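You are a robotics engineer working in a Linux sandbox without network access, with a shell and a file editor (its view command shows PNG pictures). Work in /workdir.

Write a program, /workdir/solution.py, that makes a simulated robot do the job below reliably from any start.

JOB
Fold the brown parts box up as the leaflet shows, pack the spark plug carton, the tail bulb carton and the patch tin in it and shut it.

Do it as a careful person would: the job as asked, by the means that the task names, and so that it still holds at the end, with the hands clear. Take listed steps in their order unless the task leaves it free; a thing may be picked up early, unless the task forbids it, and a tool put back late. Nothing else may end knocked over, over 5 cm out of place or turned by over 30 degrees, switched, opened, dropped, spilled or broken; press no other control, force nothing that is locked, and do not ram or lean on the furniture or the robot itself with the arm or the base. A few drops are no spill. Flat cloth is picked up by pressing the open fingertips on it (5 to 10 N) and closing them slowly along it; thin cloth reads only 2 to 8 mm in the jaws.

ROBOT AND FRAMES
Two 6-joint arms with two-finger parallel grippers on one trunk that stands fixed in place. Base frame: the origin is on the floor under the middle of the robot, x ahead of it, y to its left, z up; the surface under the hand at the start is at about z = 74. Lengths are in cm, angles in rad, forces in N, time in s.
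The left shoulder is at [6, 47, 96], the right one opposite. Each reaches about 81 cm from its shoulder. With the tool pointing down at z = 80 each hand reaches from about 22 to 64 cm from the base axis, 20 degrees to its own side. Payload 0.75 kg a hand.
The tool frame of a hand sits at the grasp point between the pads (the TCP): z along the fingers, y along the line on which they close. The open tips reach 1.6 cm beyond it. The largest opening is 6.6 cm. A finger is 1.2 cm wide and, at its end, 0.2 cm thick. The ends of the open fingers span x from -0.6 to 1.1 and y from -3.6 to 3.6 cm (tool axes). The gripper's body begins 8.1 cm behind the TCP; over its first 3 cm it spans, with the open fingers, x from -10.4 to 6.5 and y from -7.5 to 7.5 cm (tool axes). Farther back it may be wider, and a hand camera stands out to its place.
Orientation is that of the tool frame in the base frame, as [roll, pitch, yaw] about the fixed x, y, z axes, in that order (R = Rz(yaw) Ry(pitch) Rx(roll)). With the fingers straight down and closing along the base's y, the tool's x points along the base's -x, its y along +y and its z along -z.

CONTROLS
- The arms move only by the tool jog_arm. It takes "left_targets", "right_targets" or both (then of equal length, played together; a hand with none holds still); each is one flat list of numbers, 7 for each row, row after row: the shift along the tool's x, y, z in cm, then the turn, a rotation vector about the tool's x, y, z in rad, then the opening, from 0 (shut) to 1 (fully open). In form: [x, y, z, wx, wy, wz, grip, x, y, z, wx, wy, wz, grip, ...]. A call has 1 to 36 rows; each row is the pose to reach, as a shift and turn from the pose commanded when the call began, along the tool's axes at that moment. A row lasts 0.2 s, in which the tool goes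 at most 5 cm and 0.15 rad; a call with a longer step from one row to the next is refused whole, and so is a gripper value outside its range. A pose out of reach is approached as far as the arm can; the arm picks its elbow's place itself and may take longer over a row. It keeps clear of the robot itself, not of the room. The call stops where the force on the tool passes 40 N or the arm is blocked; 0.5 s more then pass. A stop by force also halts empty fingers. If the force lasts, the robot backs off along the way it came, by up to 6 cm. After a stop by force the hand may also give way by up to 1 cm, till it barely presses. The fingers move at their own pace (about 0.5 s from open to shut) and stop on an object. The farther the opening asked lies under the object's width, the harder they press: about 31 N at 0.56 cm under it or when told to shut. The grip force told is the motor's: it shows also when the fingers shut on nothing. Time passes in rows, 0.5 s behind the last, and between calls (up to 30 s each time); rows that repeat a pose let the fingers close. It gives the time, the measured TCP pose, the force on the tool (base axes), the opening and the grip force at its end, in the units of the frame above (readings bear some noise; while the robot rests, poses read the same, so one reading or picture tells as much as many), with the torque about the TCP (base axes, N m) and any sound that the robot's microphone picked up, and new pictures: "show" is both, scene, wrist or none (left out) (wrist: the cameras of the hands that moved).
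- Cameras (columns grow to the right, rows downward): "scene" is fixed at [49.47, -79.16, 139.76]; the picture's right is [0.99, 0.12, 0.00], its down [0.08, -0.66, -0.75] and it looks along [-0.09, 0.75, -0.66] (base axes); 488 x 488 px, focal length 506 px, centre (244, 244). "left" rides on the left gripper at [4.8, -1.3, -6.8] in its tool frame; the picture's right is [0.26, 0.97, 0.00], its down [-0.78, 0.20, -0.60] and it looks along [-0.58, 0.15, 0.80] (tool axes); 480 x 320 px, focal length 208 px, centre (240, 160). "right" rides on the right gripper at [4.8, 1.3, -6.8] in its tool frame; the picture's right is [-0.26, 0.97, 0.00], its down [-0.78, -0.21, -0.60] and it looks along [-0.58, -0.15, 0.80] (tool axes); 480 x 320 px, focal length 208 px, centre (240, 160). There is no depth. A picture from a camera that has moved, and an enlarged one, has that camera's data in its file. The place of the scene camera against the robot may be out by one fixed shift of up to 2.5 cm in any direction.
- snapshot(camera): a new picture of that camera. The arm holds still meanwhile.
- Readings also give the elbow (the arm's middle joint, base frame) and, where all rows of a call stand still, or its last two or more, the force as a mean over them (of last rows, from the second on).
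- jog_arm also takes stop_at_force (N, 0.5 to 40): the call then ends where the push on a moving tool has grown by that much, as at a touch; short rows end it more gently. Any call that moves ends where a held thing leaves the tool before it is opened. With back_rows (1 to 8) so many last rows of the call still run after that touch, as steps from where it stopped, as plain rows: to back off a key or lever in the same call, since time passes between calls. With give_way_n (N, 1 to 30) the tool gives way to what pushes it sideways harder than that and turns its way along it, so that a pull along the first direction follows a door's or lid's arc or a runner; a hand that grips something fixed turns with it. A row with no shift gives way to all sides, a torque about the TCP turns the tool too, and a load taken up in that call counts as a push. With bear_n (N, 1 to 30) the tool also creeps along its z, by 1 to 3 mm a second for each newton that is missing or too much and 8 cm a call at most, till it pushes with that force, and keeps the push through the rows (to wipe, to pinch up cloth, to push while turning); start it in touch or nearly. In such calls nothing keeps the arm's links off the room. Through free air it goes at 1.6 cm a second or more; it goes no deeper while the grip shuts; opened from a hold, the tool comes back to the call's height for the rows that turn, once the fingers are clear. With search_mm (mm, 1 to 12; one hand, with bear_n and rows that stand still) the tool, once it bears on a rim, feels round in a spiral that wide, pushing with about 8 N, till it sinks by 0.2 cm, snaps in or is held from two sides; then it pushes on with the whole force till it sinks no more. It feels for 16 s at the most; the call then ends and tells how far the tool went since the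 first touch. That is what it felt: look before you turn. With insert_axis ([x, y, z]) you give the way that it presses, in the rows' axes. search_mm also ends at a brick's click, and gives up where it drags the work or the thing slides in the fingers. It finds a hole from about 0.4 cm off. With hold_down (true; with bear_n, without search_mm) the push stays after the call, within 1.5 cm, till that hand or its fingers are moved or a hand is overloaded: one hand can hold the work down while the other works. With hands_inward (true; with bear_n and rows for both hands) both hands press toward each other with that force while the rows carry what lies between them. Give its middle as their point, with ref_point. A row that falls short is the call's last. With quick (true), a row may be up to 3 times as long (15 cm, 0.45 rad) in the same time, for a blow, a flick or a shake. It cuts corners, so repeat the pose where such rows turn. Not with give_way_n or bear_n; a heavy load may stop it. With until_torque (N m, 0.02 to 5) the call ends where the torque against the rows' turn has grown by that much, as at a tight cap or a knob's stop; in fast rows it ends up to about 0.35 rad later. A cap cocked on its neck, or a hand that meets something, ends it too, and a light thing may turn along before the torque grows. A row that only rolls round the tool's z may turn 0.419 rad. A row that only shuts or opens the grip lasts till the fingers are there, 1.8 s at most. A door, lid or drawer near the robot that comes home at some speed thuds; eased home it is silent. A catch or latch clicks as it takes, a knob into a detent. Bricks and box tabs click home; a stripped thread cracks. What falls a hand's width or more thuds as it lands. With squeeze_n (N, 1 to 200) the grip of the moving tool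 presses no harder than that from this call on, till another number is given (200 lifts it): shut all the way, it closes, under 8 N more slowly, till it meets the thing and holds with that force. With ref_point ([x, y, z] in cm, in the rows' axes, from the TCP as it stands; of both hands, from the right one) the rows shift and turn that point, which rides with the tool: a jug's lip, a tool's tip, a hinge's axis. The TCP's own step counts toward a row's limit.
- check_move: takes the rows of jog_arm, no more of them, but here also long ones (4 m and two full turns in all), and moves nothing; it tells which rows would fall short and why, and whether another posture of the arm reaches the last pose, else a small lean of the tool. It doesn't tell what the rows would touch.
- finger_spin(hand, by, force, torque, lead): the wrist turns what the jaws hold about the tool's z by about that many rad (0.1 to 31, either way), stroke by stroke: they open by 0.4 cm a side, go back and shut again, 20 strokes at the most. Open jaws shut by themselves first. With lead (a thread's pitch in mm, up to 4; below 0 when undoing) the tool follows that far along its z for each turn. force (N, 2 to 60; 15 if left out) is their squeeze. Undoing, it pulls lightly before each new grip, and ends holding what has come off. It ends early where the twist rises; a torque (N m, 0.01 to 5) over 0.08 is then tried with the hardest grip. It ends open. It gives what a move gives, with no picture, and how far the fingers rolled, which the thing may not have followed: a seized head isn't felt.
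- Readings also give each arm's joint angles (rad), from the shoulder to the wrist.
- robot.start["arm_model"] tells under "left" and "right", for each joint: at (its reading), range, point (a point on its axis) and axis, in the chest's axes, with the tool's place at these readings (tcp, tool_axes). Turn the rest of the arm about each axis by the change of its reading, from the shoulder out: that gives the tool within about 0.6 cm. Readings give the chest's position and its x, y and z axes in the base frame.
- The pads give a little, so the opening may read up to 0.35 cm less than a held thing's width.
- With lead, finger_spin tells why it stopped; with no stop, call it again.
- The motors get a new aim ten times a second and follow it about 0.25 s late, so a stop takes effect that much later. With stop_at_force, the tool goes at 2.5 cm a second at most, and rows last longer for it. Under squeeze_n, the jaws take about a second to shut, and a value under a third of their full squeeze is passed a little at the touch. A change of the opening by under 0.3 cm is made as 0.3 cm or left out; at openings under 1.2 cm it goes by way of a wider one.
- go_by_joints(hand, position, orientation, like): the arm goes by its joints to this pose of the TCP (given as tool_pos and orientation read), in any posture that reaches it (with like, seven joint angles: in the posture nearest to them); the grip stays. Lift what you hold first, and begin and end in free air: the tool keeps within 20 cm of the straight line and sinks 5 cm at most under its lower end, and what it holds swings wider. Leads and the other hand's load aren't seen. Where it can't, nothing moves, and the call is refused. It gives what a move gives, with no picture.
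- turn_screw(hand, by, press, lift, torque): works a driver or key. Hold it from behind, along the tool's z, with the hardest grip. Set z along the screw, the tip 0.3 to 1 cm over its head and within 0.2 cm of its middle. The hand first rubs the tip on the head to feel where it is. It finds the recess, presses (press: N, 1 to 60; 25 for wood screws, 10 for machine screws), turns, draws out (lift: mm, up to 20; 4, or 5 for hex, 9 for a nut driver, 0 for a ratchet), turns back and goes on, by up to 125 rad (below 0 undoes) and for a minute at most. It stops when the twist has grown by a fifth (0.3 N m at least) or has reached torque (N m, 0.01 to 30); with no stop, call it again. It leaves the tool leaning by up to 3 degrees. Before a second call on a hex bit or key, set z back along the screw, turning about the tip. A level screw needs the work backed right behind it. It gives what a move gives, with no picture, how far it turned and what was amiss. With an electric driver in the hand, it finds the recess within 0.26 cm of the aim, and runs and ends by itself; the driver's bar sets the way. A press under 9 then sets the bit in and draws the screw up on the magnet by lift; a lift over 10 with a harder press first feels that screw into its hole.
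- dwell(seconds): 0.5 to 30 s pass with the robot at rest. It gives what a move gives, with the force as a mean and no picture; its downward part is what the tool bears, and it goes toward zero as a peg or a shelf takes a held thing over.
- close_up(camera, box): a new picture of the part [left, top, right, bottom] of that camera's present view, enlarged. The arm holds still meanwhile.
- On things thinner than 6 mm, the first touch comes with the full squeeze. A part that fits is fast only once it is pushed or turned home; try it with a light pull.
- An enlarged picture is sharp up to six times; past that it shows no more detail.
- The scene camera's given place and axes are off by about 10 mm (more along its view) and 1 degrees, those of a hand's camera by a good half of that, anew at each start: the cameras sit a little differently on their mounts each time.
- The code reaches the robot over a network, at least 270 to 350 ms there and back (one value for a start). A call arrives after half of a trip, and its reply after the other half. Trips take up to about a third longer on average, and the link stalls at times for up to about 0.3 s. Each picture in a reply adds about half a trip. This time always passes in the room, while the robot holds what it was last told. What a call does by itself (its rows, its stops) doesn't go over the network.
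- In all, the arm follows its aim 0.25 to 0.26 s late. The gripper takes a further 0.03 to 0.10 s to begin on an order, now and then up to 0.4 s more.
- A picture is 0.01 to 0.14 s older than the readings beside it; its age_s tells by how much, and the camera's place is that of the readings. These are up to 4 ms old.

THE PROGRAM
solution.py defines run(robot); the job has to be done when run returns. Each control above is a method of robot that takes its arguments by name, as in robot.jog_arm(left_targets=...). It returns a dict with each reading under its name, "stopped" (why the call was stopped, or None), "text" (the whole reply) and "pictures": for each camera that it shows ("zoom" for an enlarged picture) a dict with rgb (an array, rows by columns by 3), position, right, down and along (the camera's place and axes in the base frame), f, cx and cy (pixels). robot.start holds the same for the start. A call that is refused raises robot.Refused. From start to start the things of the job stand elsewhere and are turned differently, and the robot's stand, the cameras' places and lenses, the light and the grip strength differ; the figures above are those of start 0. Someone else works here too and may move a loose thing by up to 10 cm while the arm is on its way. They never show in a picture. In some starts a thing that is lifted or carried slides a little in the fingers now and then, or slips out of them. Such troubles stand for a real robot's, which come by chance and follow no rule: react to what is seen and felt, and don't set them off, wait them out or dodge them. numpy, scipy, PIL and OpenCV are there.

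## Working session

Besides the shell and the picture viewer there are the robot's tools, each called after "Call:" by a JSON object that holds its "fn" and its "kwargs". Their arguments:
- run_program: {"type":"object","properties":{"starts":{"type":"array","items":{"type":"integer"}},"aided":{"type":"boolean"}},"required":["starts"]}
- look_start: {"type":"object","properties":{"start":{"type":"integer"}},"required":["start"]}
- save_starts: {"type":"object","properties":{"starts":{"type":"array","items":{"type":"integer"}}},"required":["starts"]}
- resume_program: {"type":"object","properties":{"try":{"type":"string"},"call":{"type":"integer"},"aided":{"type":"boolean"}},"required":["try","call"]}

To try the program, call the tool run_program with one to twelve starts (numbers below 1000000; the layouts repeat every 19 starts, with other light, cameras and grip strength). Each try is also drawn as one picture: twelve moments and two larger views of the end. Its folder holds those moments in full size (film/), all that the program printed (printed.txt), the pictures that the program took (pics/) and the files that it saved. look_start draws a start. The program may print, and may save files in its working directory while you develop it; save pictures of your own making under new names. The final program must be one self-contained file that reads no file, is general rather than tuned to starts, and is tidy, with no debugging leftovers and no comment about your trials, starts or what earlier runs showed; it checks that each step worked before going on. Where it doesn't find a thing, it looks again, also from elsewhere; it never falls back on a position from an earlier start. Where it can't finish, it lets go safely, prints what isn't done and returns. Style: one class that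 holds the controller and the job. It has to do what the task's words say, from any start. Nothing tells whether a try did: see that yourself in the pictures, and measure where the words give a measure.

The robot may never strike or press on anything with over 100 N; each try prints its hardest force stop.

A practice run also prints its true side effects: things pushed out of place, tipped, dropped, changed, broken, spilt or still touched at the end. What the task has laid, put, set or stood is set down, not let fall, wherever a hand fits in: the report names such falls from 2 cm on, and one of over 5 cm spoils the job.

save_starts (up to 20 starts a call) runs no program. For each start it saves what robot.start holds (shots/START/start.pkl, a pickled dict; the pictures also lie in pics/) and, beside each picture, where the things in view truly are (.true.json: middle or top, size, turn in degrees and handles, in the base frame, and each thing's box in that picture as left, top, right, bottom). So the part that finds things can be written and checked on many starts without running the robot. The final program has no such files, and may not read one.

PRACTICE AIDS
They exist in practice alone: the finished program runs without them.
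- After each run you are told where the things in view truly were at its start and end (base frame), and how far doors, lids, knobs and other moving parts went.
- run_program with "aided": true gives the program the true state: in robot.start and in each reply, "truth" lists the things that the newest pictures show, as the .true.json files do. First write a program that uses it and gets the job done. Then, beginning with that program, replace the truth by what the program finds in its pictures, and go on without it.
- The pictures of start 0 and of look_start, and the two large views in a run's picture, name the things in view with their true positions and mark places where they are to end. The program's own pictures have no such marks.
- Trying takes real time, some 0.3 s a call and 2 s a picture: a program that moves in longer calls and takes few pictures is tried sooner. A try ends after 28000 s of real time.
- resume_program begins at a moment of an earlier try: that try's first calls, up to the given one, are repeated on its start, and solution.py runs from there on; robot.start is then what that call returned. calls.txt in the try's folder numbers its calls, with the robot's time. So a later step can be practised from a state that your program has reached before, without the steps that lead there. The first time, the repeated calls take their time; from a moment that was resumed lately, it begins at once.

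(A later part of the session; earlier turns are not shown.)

```bash
cd /workdir; cat src/e_setup.py src/f_look.py
```

```text
    # --------------------------------------------------------------------------------------- calibration

    def find_blank(self):
        """Finds the flat blank in the scene picture and assigns the arms to its ends."""
        for attempt in range(3):
            self.move_both([self.swing(arm, self.rest_way(arm, 6 * attempt), 9) for arm in self.arms], step=4, turn=.14)
            self.pose = search([self.scene_view()], vec(43, 5, 180), self.folds, 24, 180)
            seen = self.sighting(self.scene_view(self.from_box(0, 6, 0)))
            if seen.good:
                break
        else:
            raise Miss("the flat box was not found")
        if abs(wrapped(self.pose[2])) < 90:
            self.pose = vec(self.pose[0], -self.pose[1], 180 - self.pose[2])
            self.take_arms(mirrored=True)
        self.pose[2] %= 360

    def sweep_ways(self, arm):
        """Varied poses from which the hand's camera sees the flat blank."""
        middle = self.from_box(0, 4 - 9 * arm.side, 0) - arm.shoulder
        for turn, distance, height, spin, tilt, roll in SWEEP:
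            heading = bearing(middle) + turn * arm.side
            rot = tool_rot(heading + spin * arm.side, tilt, roll * arm.side)
            for reach in min(norm(middle[:2]), 56) + distance - np.arange(0, 20, 2):
                pos = vec(*(arm.shoulder[:2] + polar(reach, heading)), TABLE + height)
                q = posture(arm.shoulder, pos, rot)
                if q is not None and q[2] > .9 and q[4] > .35 and pos[0] < 52:
                    yield Way(pos, rot, OPEN)
                    break

    def sighting(self, view):
        """Where a view's camera stands against the flat blank, and the weights of that finding."""
        pose = search([view], self.pose, self.folds, 7.5, 9)
        fit = align([view], pose, self.folds, (np.full(3, 1e-3), {}, [vec(3, 3, 3, .15, .15, .15)]),
                    (2, 1.2, .7, .4, .2, .2))
        doubt = np.linalg.inv(fit.information)[3:, 3:] + np.diag(vec(.06, .06, .06, .002, .002, .002) ** 2)
        return Record(view=view, pose=pose, camera=fit.cameras[0], good=fit.share > .75 and fit.matched > 30,
                      weights=np.linalg.cholesky(np.linalg.inv(doubt)).T)

    def fingertip_misses(self, views):
        """A function of an arm's errors: by how many pixels its open fingertips miss their outline in its views."""
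        view, arm = views[0], views[0].arm
        brightest = np.max([other.balanced.max(2) for other in views], 0)
        dark = np.argwhere(brightest < .5 * np.median(brightest))[:, ::-1]

        def finger(side, errors):
            now = links(arm.shoulder, view.joints + errors[:6])
            points = np.array([(-.15, 3.3, TIP[2]), (.85, 3.3, TIP[2]), (.35, 4, -1)]) * (1, side, 1)
            return project(view, self.camera_of(view, errors), now.pos + points @ now.rot.T)[0]

        tips = []
        for side in (-1, 1):
            *corners, root = finger(side, np.zeros(12))
            tip = np.mean(corners, 0)
            ways = np.array([polar(1, bearing(tip - root) + angle) for angle in (-40, -20, 0, 20, 40)])
            near = dark[norm(dark - tip, axis=1) < 45]
            if len(near) > 100:
                tips.append((side, ways, (near @ ways.T).max(0) + .7))
        return lambda errors: [(finger(side, errors)[:2] @ ways.T).max(0) - outline for side, ways, outline in tips]

    def fit_errors(self, sightings):
        """Fits the blank's pose and the errors of the joints and the cameras to the sightings."""
        hand = np.r_[np.full(6, .045), .4, .4, .5, .008, .008, .008]
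        spread = np.r_[5, 5, 8, 1.5, 1.5, 1.5, .015, .015, .015, hand, hand]
        share = {None: slice(3, 9), self.front_arm.name: slice(9, 21), self.lid_arm.name: slice(21, 33)}
        fingers = {arm.name: self.fingertip_misses([seen.view for seen in sightings if seen.view.arm is arm])
                   for arm in self.arms}

        def misses(values):
            pose = self.pose + values[:3]
            result = [miss / 3 for name, tips in fingers.items() for miss in tips(values[share[name]])]
            for seen in sightings:
                place, axes = self.camera_of(seen.view, values[share[seen.view.arm and seen.view.arm.name]])
                turn = about_z(rad(seen.pose[2] - pose[2]))
                place = turn @ (place - vec(*pose[:2], 0)) + vec(*seen.pose[:2], 0)
                spin = turn_between(np.eye(3), turn @ axes @ seen.camera[1].T)
                result.append(seen.weights @ np.r_[place - seen.camera[0], spin] / 2)
            return np.concatenate(result)

        values = estimate(misses, spread, weight=4, rounds=12)[0]
        self.pose, self.scene_error = self.pose + values[:3], values[share[None]]
        for arm in self.arms:
            arm.offsets, arm.eye = values[share[arm.name]].reshape(2, 6)
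            self.aim_at_rest(arm)

    def calibrate(self):
        """Looks at the flat blank from many poses, to learn where the hands and the cameras truly are."""
        self.find_blank()
        self.look()
        sightings = [self.sighting(self.scene_view(self.from_box(0, 6, 0)))]
        for arm in self.arms:
            for attempt in range(2):
                for way in self.sweep_ways(arm):
                    self.travel(arm, way._replace(pos=way.pos + 4 * attempt * UP))
                    sightings.append(self.sighting(self.hand_view(arm)))
                if sum(seen.good for seen in sightings if seen.view.arm is arm) > 3:
                    break
            else:
                raise Miss("a hand's camera does not make out the flat box")
            self.park(arm)
        if self.look() > .5:
            raise Miss("the box was moved while it was being measured")
        self.fit_errors([seen for seen in sightings if seen.good])

    # ------------------------------------------------------------------------------------ finding the box

    def fit_box(self, views, pose, folds, sought=None):
        """Fits the box to views, starting from a pose and folds; the sought fold may stand at any angle."""
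        loose = {name: 6.0 for name, panel in PANELS.items()
                 if name == sought or folds[name] > 3 or ("ear" in name and folds[panel.parent] > 60)}
        cameras = [vec(.04, .04, .04, .002, .002, .002) if view.arm else vec(.2, .2, .2, .001, .001, .001) for view in views]
        fit = align(views, pose, folds, (vec(2, 2, 5), loose, cameras), (1.4, .8, .4, .25))
        if sought:
            folds = max(({**fit.folds, sought: angle} for angle in range(-40 if "ear" in sought else 0, 125, 4)),
                        key=lambda folds: support(views, fit.cameras, fit.pose, folds))
            fit = align(views, fit.pose, folds, (vec(2, 2, 5), loose, cameras), (.8, .4, .25))
        fit.support = support(views, fit.cameras, fit.pose, fit.folds)
        return fit

    def look(self, arm=None, sought=None, guesses=({},)):
        """Finds the box anew, with the scene camera and with a hand's camera, and tells how far it has moved.
        The guesses are the ways in which its folds may have changed."""
        views = [self.scene_view(self.from_box(0, 5, 3))] + [self.hand_view(arm) for arm in [arm] if arm]
        guesses = [{**self.folds, **guess} for guess in guesses]
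        fit = max((self.fit_box(views, self.pose, folds, sought) for folds in guesses), key=lambda fit: fit.support)
        if fit.share < .75:
            wide = views + [self.scene_view(), *(self.hand_view(other) for other in self.arms if other is not arm)]
            poses = [search(wide, self.pose, folds, 12, 30) for folds in guesses]
            views[0] = self.scene_view(vec(*poses[0][:2], TABLE + 3), 34)
            fit = max((self.fit_box(views, pose, folds, sought) for pose, folds in [(fit.pose, fit.folds), *zip(poses, guesses)]),
                      key=lambda fit: fit.support)
        if fit.share < .5:
            raise Miss("the box is not seen")
        moved = norm(fit.pose[:2] - self.pose[:2]) + 10 * abs(rad(fit.pose[2] - self.pose[2]))
        self.pose, self.folds = fit.pose, fit.folds
        return moved

    # --------------------------------------------------------------------------------- finding the things

    def spot(self, name, view, floor=0.0, worst=.36):
        """The pose of a thing in a view, or None."""
        misfit, place = min(fit_thing(view, THINGS[name], floor), key=lambda fit: fit[0], default=(worst, None))
        return place if misfit < worst else None

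    def survey(self):
        """Views of the table, first as the arms stand and then from other places."""
        yield self.scene_view()
        for x, y, heading in ((27, 46, 0), (30, 25, 0), (38, 35, -35), (30, 30, 40)):
            for arm in self.arms:
                self.travel(arm, Way(vec(x, y * arm.side, 98), tool_rot(heading * arm.side, 5), OPEN), 20)
                yield self.hand_view(arm)
            yield self.scene_view()

    def locate(self, *names):
        """Looks for things until each of them has been seen."""
        missing = [name for name in names if self.places.get(name) is None]
        if missing:
            for view in self.survey():
                self.places.update({name: self.spot(name, view, worst=.3) for name in missing})
                missing = [name for name in missing if self.places[name] is None]
                if not missing:
                    break
            else:
                raise Miss(f"the {missing[0]} was not found")
            for arm in self.arms:
                self.park(arm, 20)

    # --------------------------------------------------------------------------------- carrying the things

    def plan_carry(self, name, goals, most_roll):
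        """The arm, the grasp and the set-down that take a thing to one of the goals (x, y, floor, heading)."""
        place = self.places[name]
        arm = self.front_arm if place[1] > 0 else self.lid_arm
        rolls = sorted(range(-most_roll, most_roll + 1, 6), key=abs)
        for roll in rolls:
            for x, y, floor, heading in goals:
                for tilt in (10, 5, 15, 0, 20, 25, -5, 30, -10):
                    for start, end in ((a, b) for a in (place[2], place[2] + 180) for b in (heading, heading + 180)):
                        ends = [Way(vec(*where, TABLE + low + GRIP_HEIGHT) - rot @ TIP, rot) for where, low, rot in (
                            (place[:2], 0, tool_rot(start, tilt, roll)), ((x, y), floor, tool_rot(end, tilt, roll)))]
                        if all(at_ease(arm.shoulder, way.pos + up * UP, way.rot) for way in ends for up in (0, 7)):
                            return Record(arm=arm, grasp=ends[0], goal=ends[1])
        return None

    def approach(self, name, goals, most_roll):
        """Brings a hand over a thing and sees that it still lies there. Returns the plan to carry it, or None."""
        for _ in range(4):
            self.locate(name)
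            expected, plan = self.places[name], self.plan_carry(name, goals, most_roll)
            if plan is None:
                return None
            arm = plan.arm
            self.park(self.other(arm))
            self.travel(arm, Way(plan.grasp.pos + 7 * UP, plan.grasp.rot, OPEN))
            self.settle(arm)
            place = self.places[name] = self.spot(name, self.hand_view(arm))
            if place is not None and norm(place[:2] - expected[:2]) < 2 and abs(wrapped(place[2] - expected[2], 180)) < 20:
                plan = self.plan_carry(name, goals, most_roll)
                if plan and plan.arm is arm and norm(turn_between(arm.aim.rot, plan.grasp.rot)) < .5:
                    return plan
        return None

    def carry(self, name, goals, most_roll=0, into_box=False):
        """Picks a thing up and sets it down at one of the goals. Tells whether it got there in the fingers."""
        plan = self.approach(name, goals, most_roll)
        if plan is None:
            return False
        arm, goal, breadth = plan.arm, plan.goal, THINGS[name].size[1]

        def held():
            return abs(self.opening(arm) - breadth) < .6

        def hover(way, height):
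            self.move(arm, *self.swing(arm, Way(way.pos + height * UP, way.rot), CARRY_HEIGHT + GRIP_HEIGHT))

        def set_down(way, height):
            self.move(arm, Way(way.pos + height * UP, way.rot))
            self.settle(arm)
            self.move(arm, Way(way.pos + UP), Way(way.pos - .1 * UP), step=.8, rest=2)
            if held():
                self.places[name] = vec(*(way.pos + way.rot @ TIP)[:2], bearing(way.rot[:, 1]) + 90)

        self.move(arm, Way(plan.grasp.pos + 2.6 * UP, plan.grasp.rot, min(OPEN, breadth + 2.6)))
        self.settle(arm)
        self.move(arm, plan.grasp, step=1)
        self.move(arm, Way(width=0), rest=3, squeeze_n=7)
        self.places[name], height = None, 6.7 if into_box else CARRY_HEIGHT
        try:
            if held():
                hover(goal, height)
            if held() and into_box:
                before = self.pose
                self.look(arm)
                goal = carried(goal, before, self.pose)
            if held():
                set_down(goal, height)
        except Miss:
            hover(plan.grasp, CARRY_HEIGHT)
            set_down(plan.grasp, CARRY_HEIGHT)
            raise
        finally:
            self.move(arm, Way(width=breadth + .9), rest=3)
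            self.move(arm, Way(vec(*arm.aim.pos[:2], max(arm.aim.pos[2], TABLE + 11))), step=1.5)
        return self.places[name] is not None

    def put_aside(self, name):
        """Takes a thing to a free spot beside the place where the box is folded."""
        for _ in range(4):
            self.locate(name)
            side = np.sign(self.places[name][1])
            others = [place for other, place in self.places.items() if other != name and place is not None]
            spots = [vec(x, y * side) for y in (47, 50, 44) for x in (44, 50, 38, 54, 35)]
            goals = [(*spot, 0, 0) for spot in spots if all(norm(spot - place[:2]) > 9.5 for place in others)]
            if self.carry(name, goals, most_roll=30):
                return
        raise Miss(f"the {name} could not be put aside")

    def clear_table(self):
        self.locate(*THINGS)
        for name in sorted(THINGS, key=lambda name: -abs(self.places[name][1])):
            self.locate(name)
            if -40 < self.places[name][1] < 42:
                self.put_aside(name)
```

```bash
cd /workdir; cat src/g_hand.py
```

```text
    # ------------------------------------------------------------------------------- holding and moving

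    def hold(self, arm, x, y, rot, press=10, toe=TIP, z=BOARD, width=0):
        """Presses the fingertips down on the box at a point of its frame."""
        self.travel(arm, self.way(arm, (x, y, 8), rot, width, toe=toe))
        self.move(arm, self.way(arm, (x, y, z + 1), rot, toe=toe))
        self.settle(arm)
        self.move(arm, *(self.way(arm, (x, y, z), rot, force=(0, 0, -push), toe=toe) for push in (0, press)),
                  step=.5, rest=2)

    def lift_off(self, arm, height=8):
        self.move(arm, Way(force=np.zeros(3)), Way(arm.aim.pos + height * UP))

    def let_go(self, arm, width=2.5, back=5):
        self.move(arm, Way(width=width, force=np.zeros(3)), rest=2)
        self.move(arm, Way(arm.aim.pos - back * arm.aim.rot[:, 2]))

    def withdraw(self):
        """Lets go of the box and takes both hands away from it."""
        for arm in self.arms:
            with suppress(Miss, self.robot.Refused):
                if arm.aim.pos[2] < TABLE + 22:
                    self.let_go(arm, min(OPEN, self.opening(arm) + 1.5), 6)
            with suppress(Miss, self.robot.Refused):
                self.park(arm, 20)

    def drag_flat(self, path, press=6):
        """Draws the box, with its lid laid out flat, along a path of poses under two pressing fingertips."""
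        plans = []
        for arm, y in zip(self.arms, (-1, 22)):
            x = min(range(-4, 5, 2), key=lambda x: abs(self.from_box(x, y, 0)[0] - 38))
            points = [carried(Way(self.from_box(x, y, BOARD), np.eye(3)), self.pose, pose).pos for pose in path]
            rot = self.leaning(arm, points, 0)
            self.hold(arm, x, y, rot, press, HEEL)
            plans.append([Way(end - rot @ HEEL, force=press * (TABLE_FRICTION * (end - start) / norm(end - start) - UP))
                          for start, end in zip(points, points[1:])])
        self.move_both(plans, step=5, rest=3)
        self.move_both([[Way(force=-press * UP), Way(force=np.zeros(3)), Way(arm.aim.pos + 10 * UP, width=OPEN)]
                        for arm in self.arms])

    def drag_by_wall(self, path):
        """Draws the box along a path of poses by its locked front wall."""
        arm = self.front_arm
        self.park(self.lid_arm)
        for tilt in range(8, 49, 5):
            rot = tool_rot(self.pose[2] + 180, tilt)
            ways = [carried(self.way(arm, (0, -7.3, 3.4), rot), self.pose, pose) for pose in path]
            if all(at_ease(arm.shoulder, way.pos + up * UP, way.rot) for way in ways for up in (0, 6)):
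                break
        self.travel(arm, self.way(arm, (0, -7.3, 8), rot, 4))
        self.settle(arm)
        self.move(arm, ways[0])
        self.move(arm, Way(width=0), rest=2, squeeze_n=12)
        self.move(arm, *ways[1:], step=1.5, turn=.06, rest=2)
        self.let_go(arm, 3, 7)

    def drag(self, goal):
        """Brings the box to a pose."""
        for _ in range(5):
            change = vec(*(goal - self.pose)[:2], wrapped(goal[2] - self.pose[2]))
            if norm(change[:2]) < 1.5 and abs(change[2]) < 4:
                return
            path = self.pose + np.outer(np.linspace(0, 1, 9), change)
            (self.drag_by_wall if self.locked else self.drag_flat)(path)
            self.pose = path[-1]
            self.look(self.front_arm)
        raise Miss("the box could not be drawn into place")

    # ------------------------------------------------------------------------------ working on one crease

    def crease_plane(self, arm, name, hinge, outward, heading, tilt=8, length=0):
        """The upright plane across a panel's crease in which a hand works, leaning by the tilt towards the heading.
        The hinge and both directions are given in the box frame."""
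        return Record(arm=arm, name=name, hinge=vec(*hinge, 0), outward=vec(*polar(1, outward), 0), heading=heading,
                      sense=np.sign(wrapped(outward - heading)), tilt=tilt, length=length)

    def in_plane(self, plane, toe, out, up, roll, span, press=0, push=0, width=None):
        """The way that puts a toe (INNER, OUTER or their MIDDLE) out from the crease and up from the table.
        The roll raises the outer finger; the toes lie a span apart, which is also asked of the jaws unless a width is.
        The hand presses downwards and pushes inwards."""
        return self.way(plane.arm, plane.hinge + plane.outward * out + UP * up,
                        tool_rot(self.pose[2] + plane.heading, plane.tilt, roll * plane.sense),
                        span if width is None else width, -press * UP - push * plane.outward,
                        vec(.85 if plane.tilt > 0 else -.15, toe * plane.sense * span / 2, TIP[2]))

    def work(self, plane, toe, *rows, **options):
        self.move(plane.arm, *(self.in_plane(plane, toe, *row) for row in rows), **options)

    def toe_at(self, plane, toe):
        """Where a toe is: out from the crease and up from the table."""
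        arm, now = plane.arm, self.measured(plane.arm)
        offset = self.to_box(now.pos + now.rot @ vec(arm.toe[0], toe * plane.sense * self.opening(arm) / 2, TIP[2]))
        return vec((offset - plane.hinge) @ plane.outward, offset[2] - plane.hinge[2])

    def outer_share(self, plane):
        """The part of the push on the table that the outer toe bears."""
        arm = plane.arm
        torque = vec(*self.reply[arm.name + "_ft_torque"]) * self.mirror * self.mirror[1]
        torque = 100 * torque @ self.box_rot() @ np.cross(plane.outward, UP)
        return .5 + torque / max(self.reply[arm.name + "_force"][2], 5) / max(self.opening(arm), 3)

    def straddle(self, plane, press):
        """Presses the inner toe on the board inside a crease and brings the outer finger against the panel's edge."""
        edge = polar(plane.length, self.folds[plane.name])
        middle, roll = max(edge[0] + .4 + edge[1] / 8, OPEN + .2 - plane.length) - OPEN / 2, -deg(BOARD / OPEN)
        self.work(plane, MIDDLE, (middle, edge[1] + 1.2, roll, OPEN))
        self.settle(plane.arm)
        self.work(plane, MIDDLE, *((middle, up, roll, OPEN) for up in (1, .5, .15)), (middle, .15, roll, OPEN, press),
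                  step=1.2, rest=2)
        if edge[1] < .6:
            for _ in range(5):
                share = self.outer_share(plane)
                if .15 < share < .6:
                    break
                roll += -.8 if share <= .15 else .5
                self.work(plane, MIDDLE, (middle, .15, roll, OPEN, press), rest=2)
            plane.hinge[2] += self.toe_at(plane, OUTER)[1] + .08
            self.work(plane, MIDDLE, (middle + .1, .15, roll, OPEN - .7, press), rest=3, squeeze_n=15)
        else:
            self.work(plane, INNER, (middle - OPEN / 2, BOARD, 0, OPEN - .9, press), rest=3, squeeze_n=12)
        return edge[1]

    def bend(self, plane, goal, top=38, squeeze=12, press=20):
        """Bends a panel towards the goal and returns the angle that it should have reached. The hand rolls about its
        inner toe while the outer finger takes the edge along; a panel that stands steeply enough is then pushed on
        by closing the jaws."""
        high = self.straddle(plane, press)
        out, length = self.toe_at(plane, INNER)[0], plane.length

        def row(roll, angle, bite):
            slant = rad(angle - roll)
            span = (length * np.cos(slant) + .15 - out * np.cos(rad(roll)) if angle - roll < 90
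                    else (.15 - out * np.sin(rad(angle))) / np.sin(slant))
            return out, BOARD, roll, min(OPEN, span - min(bite, 0)), press * (1 - roll / 240), 0, span - bite

        path = [(roll, roll + deg(np.arcsin(min(.9, (high - out * np.sin(rad(roll))) / length))), .8)
                for roll in np.linspace(0, top, 13)]
        if path[-1][1] > top + 55 and goal > top + 80:
            most = top + deg(np.arccos((.35 + out * np.cos(rad(top))) / length))
            path += [(top, angle, .1) for angle in np.linspace(top + 80, min(goal, most), 6)]
        path = [point for point in path if point[1] <= goal]
        self.work(plane, INNER, *(row(*point) for point in path), turn=.06, rest=2, squeeze_n=squeeze)
        self.call("dwell", seconds=4)
        self.work(plane, INNER, *(row(roll, angle, -.5) for roll, angle, _ in path[::-1]), (out, BOARD, 0, OPEN, press),
                  (out, BOARD, 0, OPEN), (out, 1, 0, OPEN), (out, 8, 0, OPEN))
        return path[-1][1]

    def crease(self, plane, station, least, goal, **options):
        """Bends a panel again and again, with the box at a station, until it stands at the least angle by itself."""
        reached = 0
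        for _ in range(12):
            self.drag(station)
            self.park(self.other(plane.arm))
            self.travel(plane.arm, self.in_plane(plane, MIDDLE, 2, 8, 0, OPEN), 7.5)
            if self.look(plane.arm, plane.name) > 2:
                continue
            lack = least - self.folds[plane.name]
            if lack <= 0:
                return
            if reached > goal - 3:
                goal += min(lack + 2, 6) / SET
            reached = self.bend(plane, goal, **options)
        raise Miss(f"the {plane.name} does not stay up")

    def pinching(self, arm):
        return .12 < self.opening(arm) < .6
```

```bash
cd /workdir; cat src/h_job.py
```

```text
    # ------------------------------------------------------------------------------------ folding the tray

    def fold_sides(self):
        for name, sign, pose, tilt in (("near side", 1, vec(45, 7, 180), 15), ("far side", -1, vec(38.5, 11, 180), 5)):
            plane = self.crease_plane(self.front_arm, name, (SIDE * sign, -3), 90 - 90 * sign, 90, tilt, WALL)
            self.crease(plane, pose, 82, 146)

    def fold_ear(self, arm, hand, end):
        """Turns an ear in about its upright crease, beyond square. Tells whether it stayed in the fingers."""
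        across, along = (1 if hand == "near" else -1), (1 if end == "back" else -1)
        start, lean = self.folds[f"{hand} {end} ear"], 3 / np.tan(rad(self.folds[f"{hand} side"]))

        def outward(angle):
            return vec(-across * np.sin(rad(angle)), along * np.cos(rad(angle)), 0)

        sense = np.sign(self.box_rot() @ outward(80) @ (self.from_box(9 * across, 7 * along, 0) - arm.shoulder))

        def way(angle, width=0, up=3.2, aside=0):
            rot = tool_rot(self.pose[2] + bearing(sense * outward(angle)))
            return self.way(arm, vec(across * (SIDE + .1 + aside), along * 7.3, up) + 3.6 * outward(angle), rot, width)

        self.travel(arm, way(start, 3.5, 8, lean), 8)
        self.settle(arm)
        self.move(arm, way(start, 3.5, 3, lean))
        self.move(arm, way(start, 0, 3, lean), rest=2, squeeze_n=12)
        if not self.pinching(arm):
            self.let_go(arm, 3.5, 6)
            return False
        self.move(arm, *(way(angle) for angle in np.linspace(start + 15, 152, 10)), turn=.14, rest=2)
        self.call("dwell", seconds=4)
        held = self.pinching(arm)
        self.move(arm, *(way(angle) for angle in np.linspace(137, 95, 4)), turn=.14)
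        self.move(arm, way(95, 3), way(95, 3), way(95, 3, 9))
        return held

    def fold_ears(self):
        for arm, end, held in ((self.front_arm, "front", 20), (self.lid_arm, "back", -15)):
            holder = self.other(arm)
            self.drag(MIDDLE_STATION)
            self.hold(holder, 0, held, self.leaning(holder, [self.from_box(0, held, 0)]), toe=HEEL)
            for hand in ("near", "far"):
                name = f"{hand} {end} ear"
                for _ in range(4):
                    if self.folds[name] > 80:
                        break
                    if self.look(arm, name) > 4:
                        raise Miss("the box has moved")
                    if self.fold_ear(arm, hand, end):
                        self.folds[name] = 88
                else:
                    raise Miss(f"the {name} slips")
            self.lift_off(holder)
        self.park(self.lid_arm)

    def raise_front(self, plane):
        """Gets a fingertip under the lifted edge of the front and pushes the whole front upright once."""
        arc = [(*polar(9.2, angle) + (0, .15), -45, 3.5) for angle in (*range(10, 91, 10), 97, 97, 97, 80, 65, 50, 38)]
        self.work(plane, OUTER, (12.5, 2, -45, 3.5))
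        self.settle(plane.arm)
        self.work(plane, OUTER, (11.8, .5, -42, 3.5), (9.7, .5, -42, 3.5), step=.7)
        self.work(plane, OUTER, *arc, (13, 4, -48, 3.5), step=1.2)

    def toes(self, plane, *pairs, **options):
        """Leads the inner and the outer toe through pairs of places."""
        self.work(plane, INNER, *((*inner, bearing(vec(*outer) - inner), norm(vec(*outer) - inner))
                                  for inner, outer in pairs), **options)

    def roll_over(self, plane):
        """Stands the front wall up with the outer finger while the inner one folds the inner wall over the ears."""
        if self.folds["top"] + self.folds["inner"] < 60:
            arc = [(polar(9, angle), polar(9, angle) + (3.7, -4.1)) for angle in (37, 50, 60, 70, 80, 90, 100)]
        else:
            arc = [((6, 8.9), (10.1, 4)), ((2.9, 8.9), (7, 4)), ((-.1, 8), (4, 3.1)), ((-1.5, 8.3), (2.6, 3.4))]
        self.toes(plane, arc[0])
        self.settle(plane.arm)
        self.toes(plane, *arc[1:], step=1)
        self.toes(plane, ((-2.85, 8.1), (.6, 4.1)), ((-3.7, 6.75), (.5, 3.6)), ((-3.9, 5.45), (.5, 3.3)),
                  ((-3.7, 3.8), (.5, 2.8)), step=.7, turn=.07)
        self.lift_off(self.lid_arm, 10)
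        self.park(self.lid_arm)
        self.toes(plane, ((-4.1, 2.7), (.4, 2.3)), ((-3.5, 1.6), (.4, 1.5)), ((-2.5, .9), (.4, .9)), step=.7, turn=.07)

    def seat_tabs(self, plane):
        """Pinches the doubled wall and rocks it until both tabs click into the floor. Tells whether they have."""
        clicks = self.clicks
        self.work(plane, MIDDLE, (-.7, .8, 0, 2), rest=3, squeeze_n=200)
        self.work(plane, MIDDLE, (-.33, .85, 0, 1, 0, 0, 0), rest=3)
        for rock in (5, 6, 7, 8, 9, 10):
            if self.clicks >= clicks + 2:
                break
            for roll, press in ((-rock, 0), (rock, 8)):
                self.work(plane, MIDDLE, (-.33, .85, roll, 1, press, 0, 0), rest=2)
        self.work(plane, MIDDLE, (-.33, .9, 0, 1, 0, 0, 0))
        if self.clicks >= clicks + 2:
            self.let_go(plane.arm, 3, 8)
            return True
        self.toes(plane, ((-2.5, .9), (.4, .9)), ((-4.3, 2), (.8, 2)), ((-5, 6), (1.5, 5)), ((-3, 12), (3.5, 11)), step=1)
        return False

    def fold_front(self):
        """Stands the front wall up, rolls the inner wall over the ears and locks its tabs in the floor."""
        arm, holder = self.arms
        edge = self.crease_plane(arm, "inner", (0, -13.3), -90, 180, 8, 5.05)
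        plane = self.crease_plane(arm, "front", (-.4, -FRONT), -90, 180, 2)
        guesses = [{}] + [{"front": front, "top": top, "inner": inner}
                          for front, top, inner in ((90, 88, 92), (55, 55, 35), (45, 35, 65), (85, 75, 45))]
        self.look(arm, guesses=guesses)
        for _ in range(5):
            if self.folds["front"] < 25:
                self.crease(edge, MIDDLE_STATION, 11, 50, top=40, squeeze=4)
            self.drag(MIDDLE_STATION)
            self.travel(arm, self.in_plane(plane, OUTER, 13, 8, -25, 5), 12 if self.folds["front"] > 25 else 8)
            self.hold(holder, 0, 1, tool_rot(self.pose[2] + 180, 5, 30), 12)
            if self.folds["front"] < 25:
                self.raise_front(plane)
            self.look(arm, "front")
            if self.folds["front"] < 25:
                self.withdraw()
                continue
            self.roll_over(plane)
            clicked = self.seat_tabs(plane)
            self.look(arm, guesses=guesses[1:])
            if clicked and self.folds["front"] > 80:
                self.folds.update(front=90, top=90, inner=90)
                self.locked = True
                return
        raise Miss("the front wall does not lock")

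    def fold_lid_flaps(self):
        arm = self.lid_arm
        for name, sign, tilt in (("near wing", 1, 4), ("far wing", -1, -4)):
            self.crease(self.crease_plane(arm, name, (9.2 * sign, 21.5), 90 - 90 * sign, -90, tilt, 4.27), LID_STATION, 91, 160)
        self.crease(self.crease_plane(arm, "flap", (0, 27.05), 90, 180, 3, 4.4), LID_STATION, 44, 92)

    def behind_lid(self, plane, back, lid, out=.35, press=0, push=0):
        """The way that sets the shut fingers against the lid's outside, nearer to its crease as it comes over."""
        along = np.interp(back + lid, (90, 112), (12.5, 4))
        return self.in_plane(plane, MIDDLE, *on_lid(back, lid, along, out=out), -45, 0, press, push)

    def lift_lid(self, plane):
        """Lifts the lid by its flap, so that a finger finds room under it afterwards."""
        arm, (back, lid, flap) = plane.arm, (self.folds[name] for name in ("back", "lid", "flap"))

        def row(back, flap, down=2.9, width=0):
            return *on_lid(back, lid, LID, flap, down), back + lid + flap - 90, width

        self.travel(arm, self.in_plane(plane, MIDDLE, *row(back, flap, 6.5, 3)))
        self.settle(arm)
        self.work(plane, MIDDLE, row(back, flap, 2.9, 3), step=1)
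        self.work(plane, MIDDLE, row(back, flap), rest=2, squeeze_n=20)
        if self.pinching(arm):
            self.work(plane, MIDDLE, *(row(angle, np.interp(angle, (0, 30), (flap, 40))) for angle in (10, 20, 30, 45, 62)),
                      step=1.5, rest=3)
            self.work(plane, MIDDLE, row(45, 45), row(30, flap), step=1.5)
        self.let_go(arm, 3, 5)

    def raise_back(self):
        """Bends the back wall upright once, so that it stays part of the way up."""
        holder, arm = self.arms
        plane = self.crease_plane(arm, "lid", (0, 0), 90, 180, 3)
        self.drag(SHUT_STATION)
        self.hold(holder, 1.2, -4.3, tool_rot(self.pose[2] + 180, 8, -8), 13)
        for _ in range(6):
            if self.look(holder, "back") > 3:
                raise Miss("the box has moved")
            back, lid = self.folds["back"], self.folds["lid"]
            if back > 26:
                self.lift_off(holder, 9)
                return
            if back + lid < 10:
                self.lift_lid(plane)
                continue
            edge = on_lid(back, lid)
            self.travel(arm, self.in_plane(plane, MIDDLE, edge[0] + 8, edge[1] + 2, -40, 0))
            self.work(plane, MIDDLE, (edge[0] + 4, edge[1] - 2.2, -45, 0), (*on_lid(back, lid, 12.5, out=1.6), -45, 0), step=1.5)
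            self.move(arm, *(self.behind_lid(plane, angle, 0) for angle in np.linspace(back + 5, 90, 9)), step=1.5, rest=4)
            self.move(arm, *(self.behind_lid(plane, angle, 0) for angle in (80, 70, 60, 50, 40, 30)),
                      self.in_plane(plane, MIDDLE, 31, 8, -45, 0), step=1.5)
            self.folds.update(back=34, lid=2)
        raise Miss("the back wall does not come up")

    # ----------------------------------------------------------------------------------------------- packing

    def in_slot(self, name):
        """Whether a thing lies in its place in the box."""
        place = self.places[name]
        return (place is not None and norm(self.to_box(vec(*place[:2], TABLE))[:2] - (THINGS[name].slot, SLOT_Y)) < 1.5
                and abs(wrapped(place[2] - self.pose[2] - 90, 180)) < 20)

    def pack(self):
        self.locate(*THINGS)
        for name in sorted(THINGS, key=lambda name: self.places[name][1]):
            for _ in range(5):
                if name in self.packed:
                    break
                self.locate(name)
                self.drag(MIDDLE_STATION + (0, 4 * np.sign(self.places[name][1]), 0))
                goals = [(*self.from_box(THINGS[name].slot, SLOT_Y, 0)[:2], BOARD, self.pose[2] + 90)]
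                plan = self.plan_carry(name, goals, 0)
                if plan is None:
                    self.put_aside(name)
                elif self.carry(name, goals, into_box=True):
                    seen = self.spot(name, self.hand_view(plan.arm), BOARD)
                    self.places[name] = self.places[name] if seen is None else seen
                    if self.in_slot(name):
                        self.packed.add(name)
            if name not in self.packed:
                raise Miss(f"the {name} could not be packed")

    # ---------------------------------------------------------------------------------------------- shutting

    def lower_lid(self, plane):
        """Brings the back wall upright and the lid more than half way down, and keeps it there."""
        arm, holder = plane.arm, self.front_arm
        self.hold(holder, 0, -7.3, tool_rot(self.pose[2] + 90, 45), 12, HEEL, RIM_HEIGHT, 6)
        back, lid = self.folds["back"], self.folds["lid"]
        low = np.clip(lid + 20, 54, 62)
        if lid < 15:
            ways = [self.behind_lid(plane, back, lid, 2.5),
                    *(self.behind_lid(plane, angle, lid) for angle in np.linspace(back + 5, 90, 6)),
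                    *(self.behind_lid(plane, 90, angle, .3, *polar(3, 90 - angle)) for angle in np.linspace(lid + 8, low, 7))]
        else:
            ways = [self.in_plane(plane, MIDDLE, *row) for row in (
                (*on_lid(back, 0, -.8, out=2), -45, 0),
                *((*on_lid(angle, 0, -.8, out=.35), -45, 0, 0, push) for angle, push in zip(np.linspace(back, 90, 4), range(4))),
                (*on_lid(90, lid / 2, 0, out=.35), -45, 0, 1, 3),
                *((*on_lid(90, angle, along, out=.3), -45, 0, *polar(3, 90 - angle))
                  for angle, along in zip(np.linspace(lid + 5, low, 4), (1, 2, 3, 4))))]
        self.travel(arm, ways[0]._replace(pos=ways[0].pos + 10 * self.box_rot()[:, 1] + 2 * UP))
        self.move(arm, ways[0])
        self.settle(arm)
        self.move(arm, *ways[1:], step=1.2, rest=3)
        self.move(holder, Way(force=np.zeros(3)), *(self.way(holder, (0, y, z), holder.aim.rot, toe=HEEL)
                                                     for y, z in ((-11, 9), (-14, 14))))
        self.folds.update(back=90, lid=low)

    def back_box(self, plane):
        """Takes the hand off the lid and plants its fingers on the table behind the box."""
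        self.work(plane, MIDDLE, (5, 12, -45, 0), (12, 8, -12, 0), (12, 1, -12, 0))
        self.settle(plane.arm)
        self.work(plane, MIDDLE, (8.9, .8, -12, 0), step=1)
        self.settle(plane.arm)
        self.work(plane, MIDDLE, (8.9, .2, -12, 0), (8.9, .2, -12, 0, 15), step=.5, rest=2)

    def tuck(self, plane):
        """Takes the lid over with a fingertip on its flap, which leads the flap in behind the front wall.
        The other fingertip then presses the lid down."""
        arm = self.front_arm
        front = self.crease_plane(arm, "flap", (0, 0), -90, 180)

        def on_flap(lid, flap, out=.2):
            return on_lid(90, lid, LID, flap, 2.65, out) * (-1, 1)

        def lead(path, push):
            for lid, flap, more in path:
                self.work(front, OUTER, (*on_flap(lid, flap), -40, 4.2, 1, push + more), step=.5)
                push = np.clip(push + more + 1.5 * (self.toe_at(front, OUTER) - on_flap(lid, flap))[0], 0, 7)
            return push

        self.work(front, OUTER, (13, 17, -40, 4.2))
        self.look(arm, "lid")
        lid, flap = self.folds["lid"] + self.folds["back"] - 90, self.folds["flap"]
        self.work(front, OUTER, (*on_flap(lid, flap, 3), -40, 4.2))
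        self.settle(arm)
        self.work(front, OUTER, (*on_flap(lid + 2, flap + 12), -40, 4.2, .5), step=.7, rest=2)
        self.back_box(plane)
        push = lead([(max(60, lid + 2), max(71, flap + 14), 1), (max(63, lid + 3), max(82, flap + 18), .5)], 0)
        if self.look(arm, guesses=[{"back": 90, "lid": max(63, lid + 3), "flap": 82}, *SPRUNG]) < 1.5 and self.folds["back"] > 80:
            push = lead([(66, 90, .6), (67.3, 99, .6), (68.8, 107, .5), (70.5, 111, .3)], push)
            self.work(front, OUTER, (5.75, 7, -22, 4.26, 1, push), (6, 6.45, -20, 4.37, 1, .8 * push), (7.3, 6.3, -12, 5, 1),
                      (8.3, 6.3, 0, 5.3, 1), (8.3, 6.3, 9, 5.35, 2), step=.5, turn=.06, rest=3)
        self.move(plane.arm, Way(force=np.zeros(3)))
        self.work(plane, MIDDLE, (12, 2, -12, 0), (20, 12, -12, 0))
        self.work(front, OUTER, (9, 9, -10, 5), (12, 15, -25, 5))

    def press_lid(self):
        """Presses the lid's front edge down level with the rim."""
        arm = self.front_arm
        front = self.crease_plane(arm, "lid", (0, 0), -90, 180)
        self.work(front, MIDDLE, (8, 14, -10, 0), (5, 10.5, -10, 0))
        self.settle(arm)
        self.work(front, MIDDLE, (5, 7, -10, 0, 1), (5, RIM_HEIGHT + .2, -10, 0, 2), step=.5, rest=3)
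        self.work(front, MIDDLE, (5, 8, -10, 0), (9, 14, -10, OPEN))

    def is_shut(self):
        return self.folds["back"] > 83 and abs(self.folds["back"] + self.folds["lid"] - 180) < 4

    def shut(self):
        plane = self.crease_plane(self.lid_arm, "lid", (0, 0), 90, 180, 3)
        guesses = [{}, *SPRUNG, *({"back": 88, "lid": lid, "flap": 90} for lid in (80, 92))]
        for _ in range(10):
            self.look(self.front_arm, guesses=guesses)
            if self.is_shut():
                return
            if self.folds["lid"] > 68:
                self.press_lid()
                continue
            if self.folds["back"] + self.folds["lid"] < 105:
                self.drag(SHUT_STATION)
            if self.folds["back"] < 20:
                self.raise_back()
            self.lower_lid(plane)
            self.tuck(plane)
        raise Miss("the lid does not stay shut")

    # --------------------------------------------------------------------------------------------- the job

    def attempt(self, step):
        """Does a step, beginning it anew after a mishap. Returns what is still amiss, if anything."""
        for again in range(3):
            try:
                if again:
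                    with suppress(Miss):
                        self.look()
                return step()
            except (Miss, self.robot.Refused) as mishap:
                trouble = str(mishap)
                self.withdraw()
        return trouble

    def run(self):
        steps = {"finding the box": self.calibrate, "clearing room": self.clear_table, "the sides": self.fold_sides,
                 "the ears": self.fold_ears, "the front wall": self.fold_front, "the lid's flaps": self.fold_lid_flaps,
                 "the back wall": self.raise_back, "packing": self.pack, "shutting": self.shut}
        for index, step in enumerate(steps.values()):
            trouble = self.attempt(step)
            if trouble:
                print(f"Stopped because {trouble}. Not done: {', '.join(list(steps)[index:])}.")
                return
        for arm in self.arms:
            self.park(arm, 12)
        print("The box is folded, packed and shut.")


def run(robot):
    BoxJob(robot).run()
```

```bash
cd /workdir; cat dev/h.py dev/x2.py dev/x3.py; cat tools/mk.sh; ls runs | tail -20; ls runs/080_start0 | head -30
```

```text
# ======================================================================== practice harness
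import pickle, os, sys, time, traceback
np.set_printoptions(precision=2, suppress=True, linewidth=220)
import types; sys.modules['solmod']=types.ModuleType('solmod'); sys.modules['solmod'].Way=Way; Way.__module__='solmod'
TNAME={'front':'front wall','top':'wall top','inner':'inner wall','back':'back wall','lid':'lid','flap':'lid flap'}
def short(n): return ''.join(w[0] for w in n.split()) if ' ' in n else n
def log(*a):
    with open('log.txt','a') as f: print(*a,file=f)
class Dev(BoxJob):
    verbose=True
    def __init__(s,robot):
        s.n=0; s.truth={}; s.note(robot.start); super().__init__(robot)
    def note(s,r):
        s.seen={x['name'].replace('brown parts ','').replace('box ',''):x for x in r.get('truth') or []}; s.truth.update(s.seen)
    def call(s,control,**k):
        s.n+=1; r=super().call(control,**k); s.note(r)
        if r.get('stopped'): s.say('STOPPED',r['stopped'][:70],[r[h+'_force'] for h in('left','right')])
        for l in r['text'].split('\n'):
            if 'heard' in l or 'short' in l: s.say('NOTE',l[:120])
        return r
    def true_pose(s):
        if 'box' not in s.truth: return s.pose
        b=s.truth['box']; m=s.mirror[1]
        return vec(b['centre'][0],b['centre'][1]*m,(b['yaw'] if m>0 else 180-b['yaw'])%360)
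    def tname(s,n):
        if n in TNAME: return TNAME[n]
        if ' ' not in n or 'tab' in n: return None
        h,p=n.split(' ',1); return ('right ' if (h=='near')==(s.mirror[1]>0) else 'left ')+{'wing':'lid wing'}.get(p,p)
    def true_folds(s): return {n:s.truth.get(s.tname(n),{}).get('now',0.) for n in PANELS}
    def state(s): return {k:v for k,v in s.__dict__.items() if k not in('robot','lastfit','fits')}
    def save(s,name):
        pickle.dump(s.state(),open(name+'.pkl','wb')); s.say('saved',name)
    def load(s,f): s.__dict__.update(pickle.load(open(f,'rb')))
    def ang(s):
        return ' '.join(f"{short(n)}={a:.0f}"+('' if s.tname(n) in s.seen else '?') for n,a in s.true_folds().items() if abs(a)>1.5 and not(s.locked and n not in('back','lid','flap','near wing','far wing') and abs(a-90)<(12 if n in('top','inner') else 6)))
    def diag(s):
        if 'box' not in s.seen: return s.ang()
        e=s.true_pose(); return f"{s.ang()} box({e[0]:.1f},{e[1]:.1f},{e[2]:.0f})t{s.truth['box']['tilt']}"
    def say(s,*a): log(f"{s.n:3d}",*a)
    def look(s,arm=None,sought=None,**k):
        s.fits=[]; r=super().look(arm,sought,**k); s.lastfit=next(f for f in s.fits if f.pose is s.pose); t=s.true_folds(); e=s.pose-s.true_pose(); e[2]=wrapped(e[2])
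        s.say('look',(sought,) if sought else (),'moved %.1f'%r,'pose',s.pose.round(1),'err',e.round(2),'share %.2f'%s.lastfit.share,[int(f.support) for f in s.fits],' '.join(f"{short(n)}={s.folds[n]:.0f}/{t[n]:.0f}" for n in PANELS if abs(s.folds[n])>3 or abs(t[n])>3)); return r
    def fit_box(s,*a):
        f=super().fit_box(*a); s.fits.append(f); return f
    def force(s,a): return (vec(*s.reply[a.name+'_force'])*s.mirror@s.box_rot()).round().astype(int)
    def work(s,plane,toe,*rows,**k):
        super().work(plane,toe,*rows,**k)
        if s.verbose: a=plane.arm; s.say('   ',a.name[0],np.array(rows[-1],float),'in',s.toe_at(plane,-1),'out',s.toe_at(plane,1),'w',s.opening(a),'sh %.1f'%s.outer_share(plane),'F',s.force(a),s.diag())
    def carry(s,name,*a,**k):
        r=super().carry(name,*a,**k); t=s.truth.get(name); s.say('carry',name,r,s.places[name],'true',t and (t['centre'],t['yaw'],t['tilt'])); return r
    def spot(s,name,view,*a,**k):
        r=super().spot(name,view,*a,**k); t=s.truth.get(name); m=s.mirror[1]
        s.say('  spot',name,view.arm and view.arm.name,r if r is None or not t else (r.round(1),(r[:2]-vec(t['centre'][0],t['centre'][1]*m)).round(2),round(wrapped(r[2]-t['yaw']*m,180))))
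        return r
    def zoom(s,*p,r=20): s.scene_view(s.from_box(*(p or (0,4,4))),r)
    def steps(s,names):
        for n in names.split():
            s.say('== ',n,'t=%.0f'%s.reply['clock']); trouble=s.attempt(getattr(s,n))
            if trouble:
                s.say('FAILED',n,trouble,s.diag()); print(s.n,'FAILED',n,trouble,s.diag()); s.zoom(r=30); return False
            s.say('done',n,s.diag()); s.save(n); print(s.n,n,end='; ')
        return True
    def withdraw(s):
        s.say('WITHDRAW',s.diag()); print(s.n,'WITHDRAW',sys.exc_info()[1],end='; '); log(''.join(l for l in traceback.format_exc().splitlines(True) if 'File' in l or l[0]!=' ')); super().withdraw()
    def finish(s):
        for arm in s.arms: s.park(arm,12)
        s.call('dwell',seconds=20); s.zoom(); s.say('END',s.diag()); print('END',s.diag())
def resumed(robot,run,name):
    d=Dev(robot); d.load(f'/workdir/runs/{run}/{name}.pkl'); return d
def run(robot):
    d=Dev(robot)
    if d.steps('calibrate clear_table fold_sides fold_ears fold_front fold_lid_flaps raise_back pack shut'): d.finish()
def run(robot):
    d=resumed(robot,'077_start11','pack'); d.folds['near wing']=90
    if d.steps('shut'): d.finish()
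#!/bin/bash
# mk.sh [experiment]: build solution.py from src/, with the practice harness if an experiment is named
cd /workdir; cat src/*.py > solution.py
if [ -n "$1" ]; then cat dev/h.py dev/$1.py >> solution.py; fi
python3 -c "import ast;ast.parse(open('solution.py').read())"
075_start11
076_start11
077_start0
077_start11
077_start2
077_start5
078_start11
079_start11
080_start0
080_start1
080_start10
080_start12
080_start2
080_start3
080_start4
080_start5
080_start6
080_start7
080_start8
080_start9
calibrate.pkl
calls.txt
clear_table.pkl
film
film.png
fold_ears.pkl
fold_front.pkl
fold_lid_flaps.pkl
fold_sides.pkl
log.txt
pack.pkl
pics
printed.txt
raise_back.pkl
shut.pkl
solution.py
```

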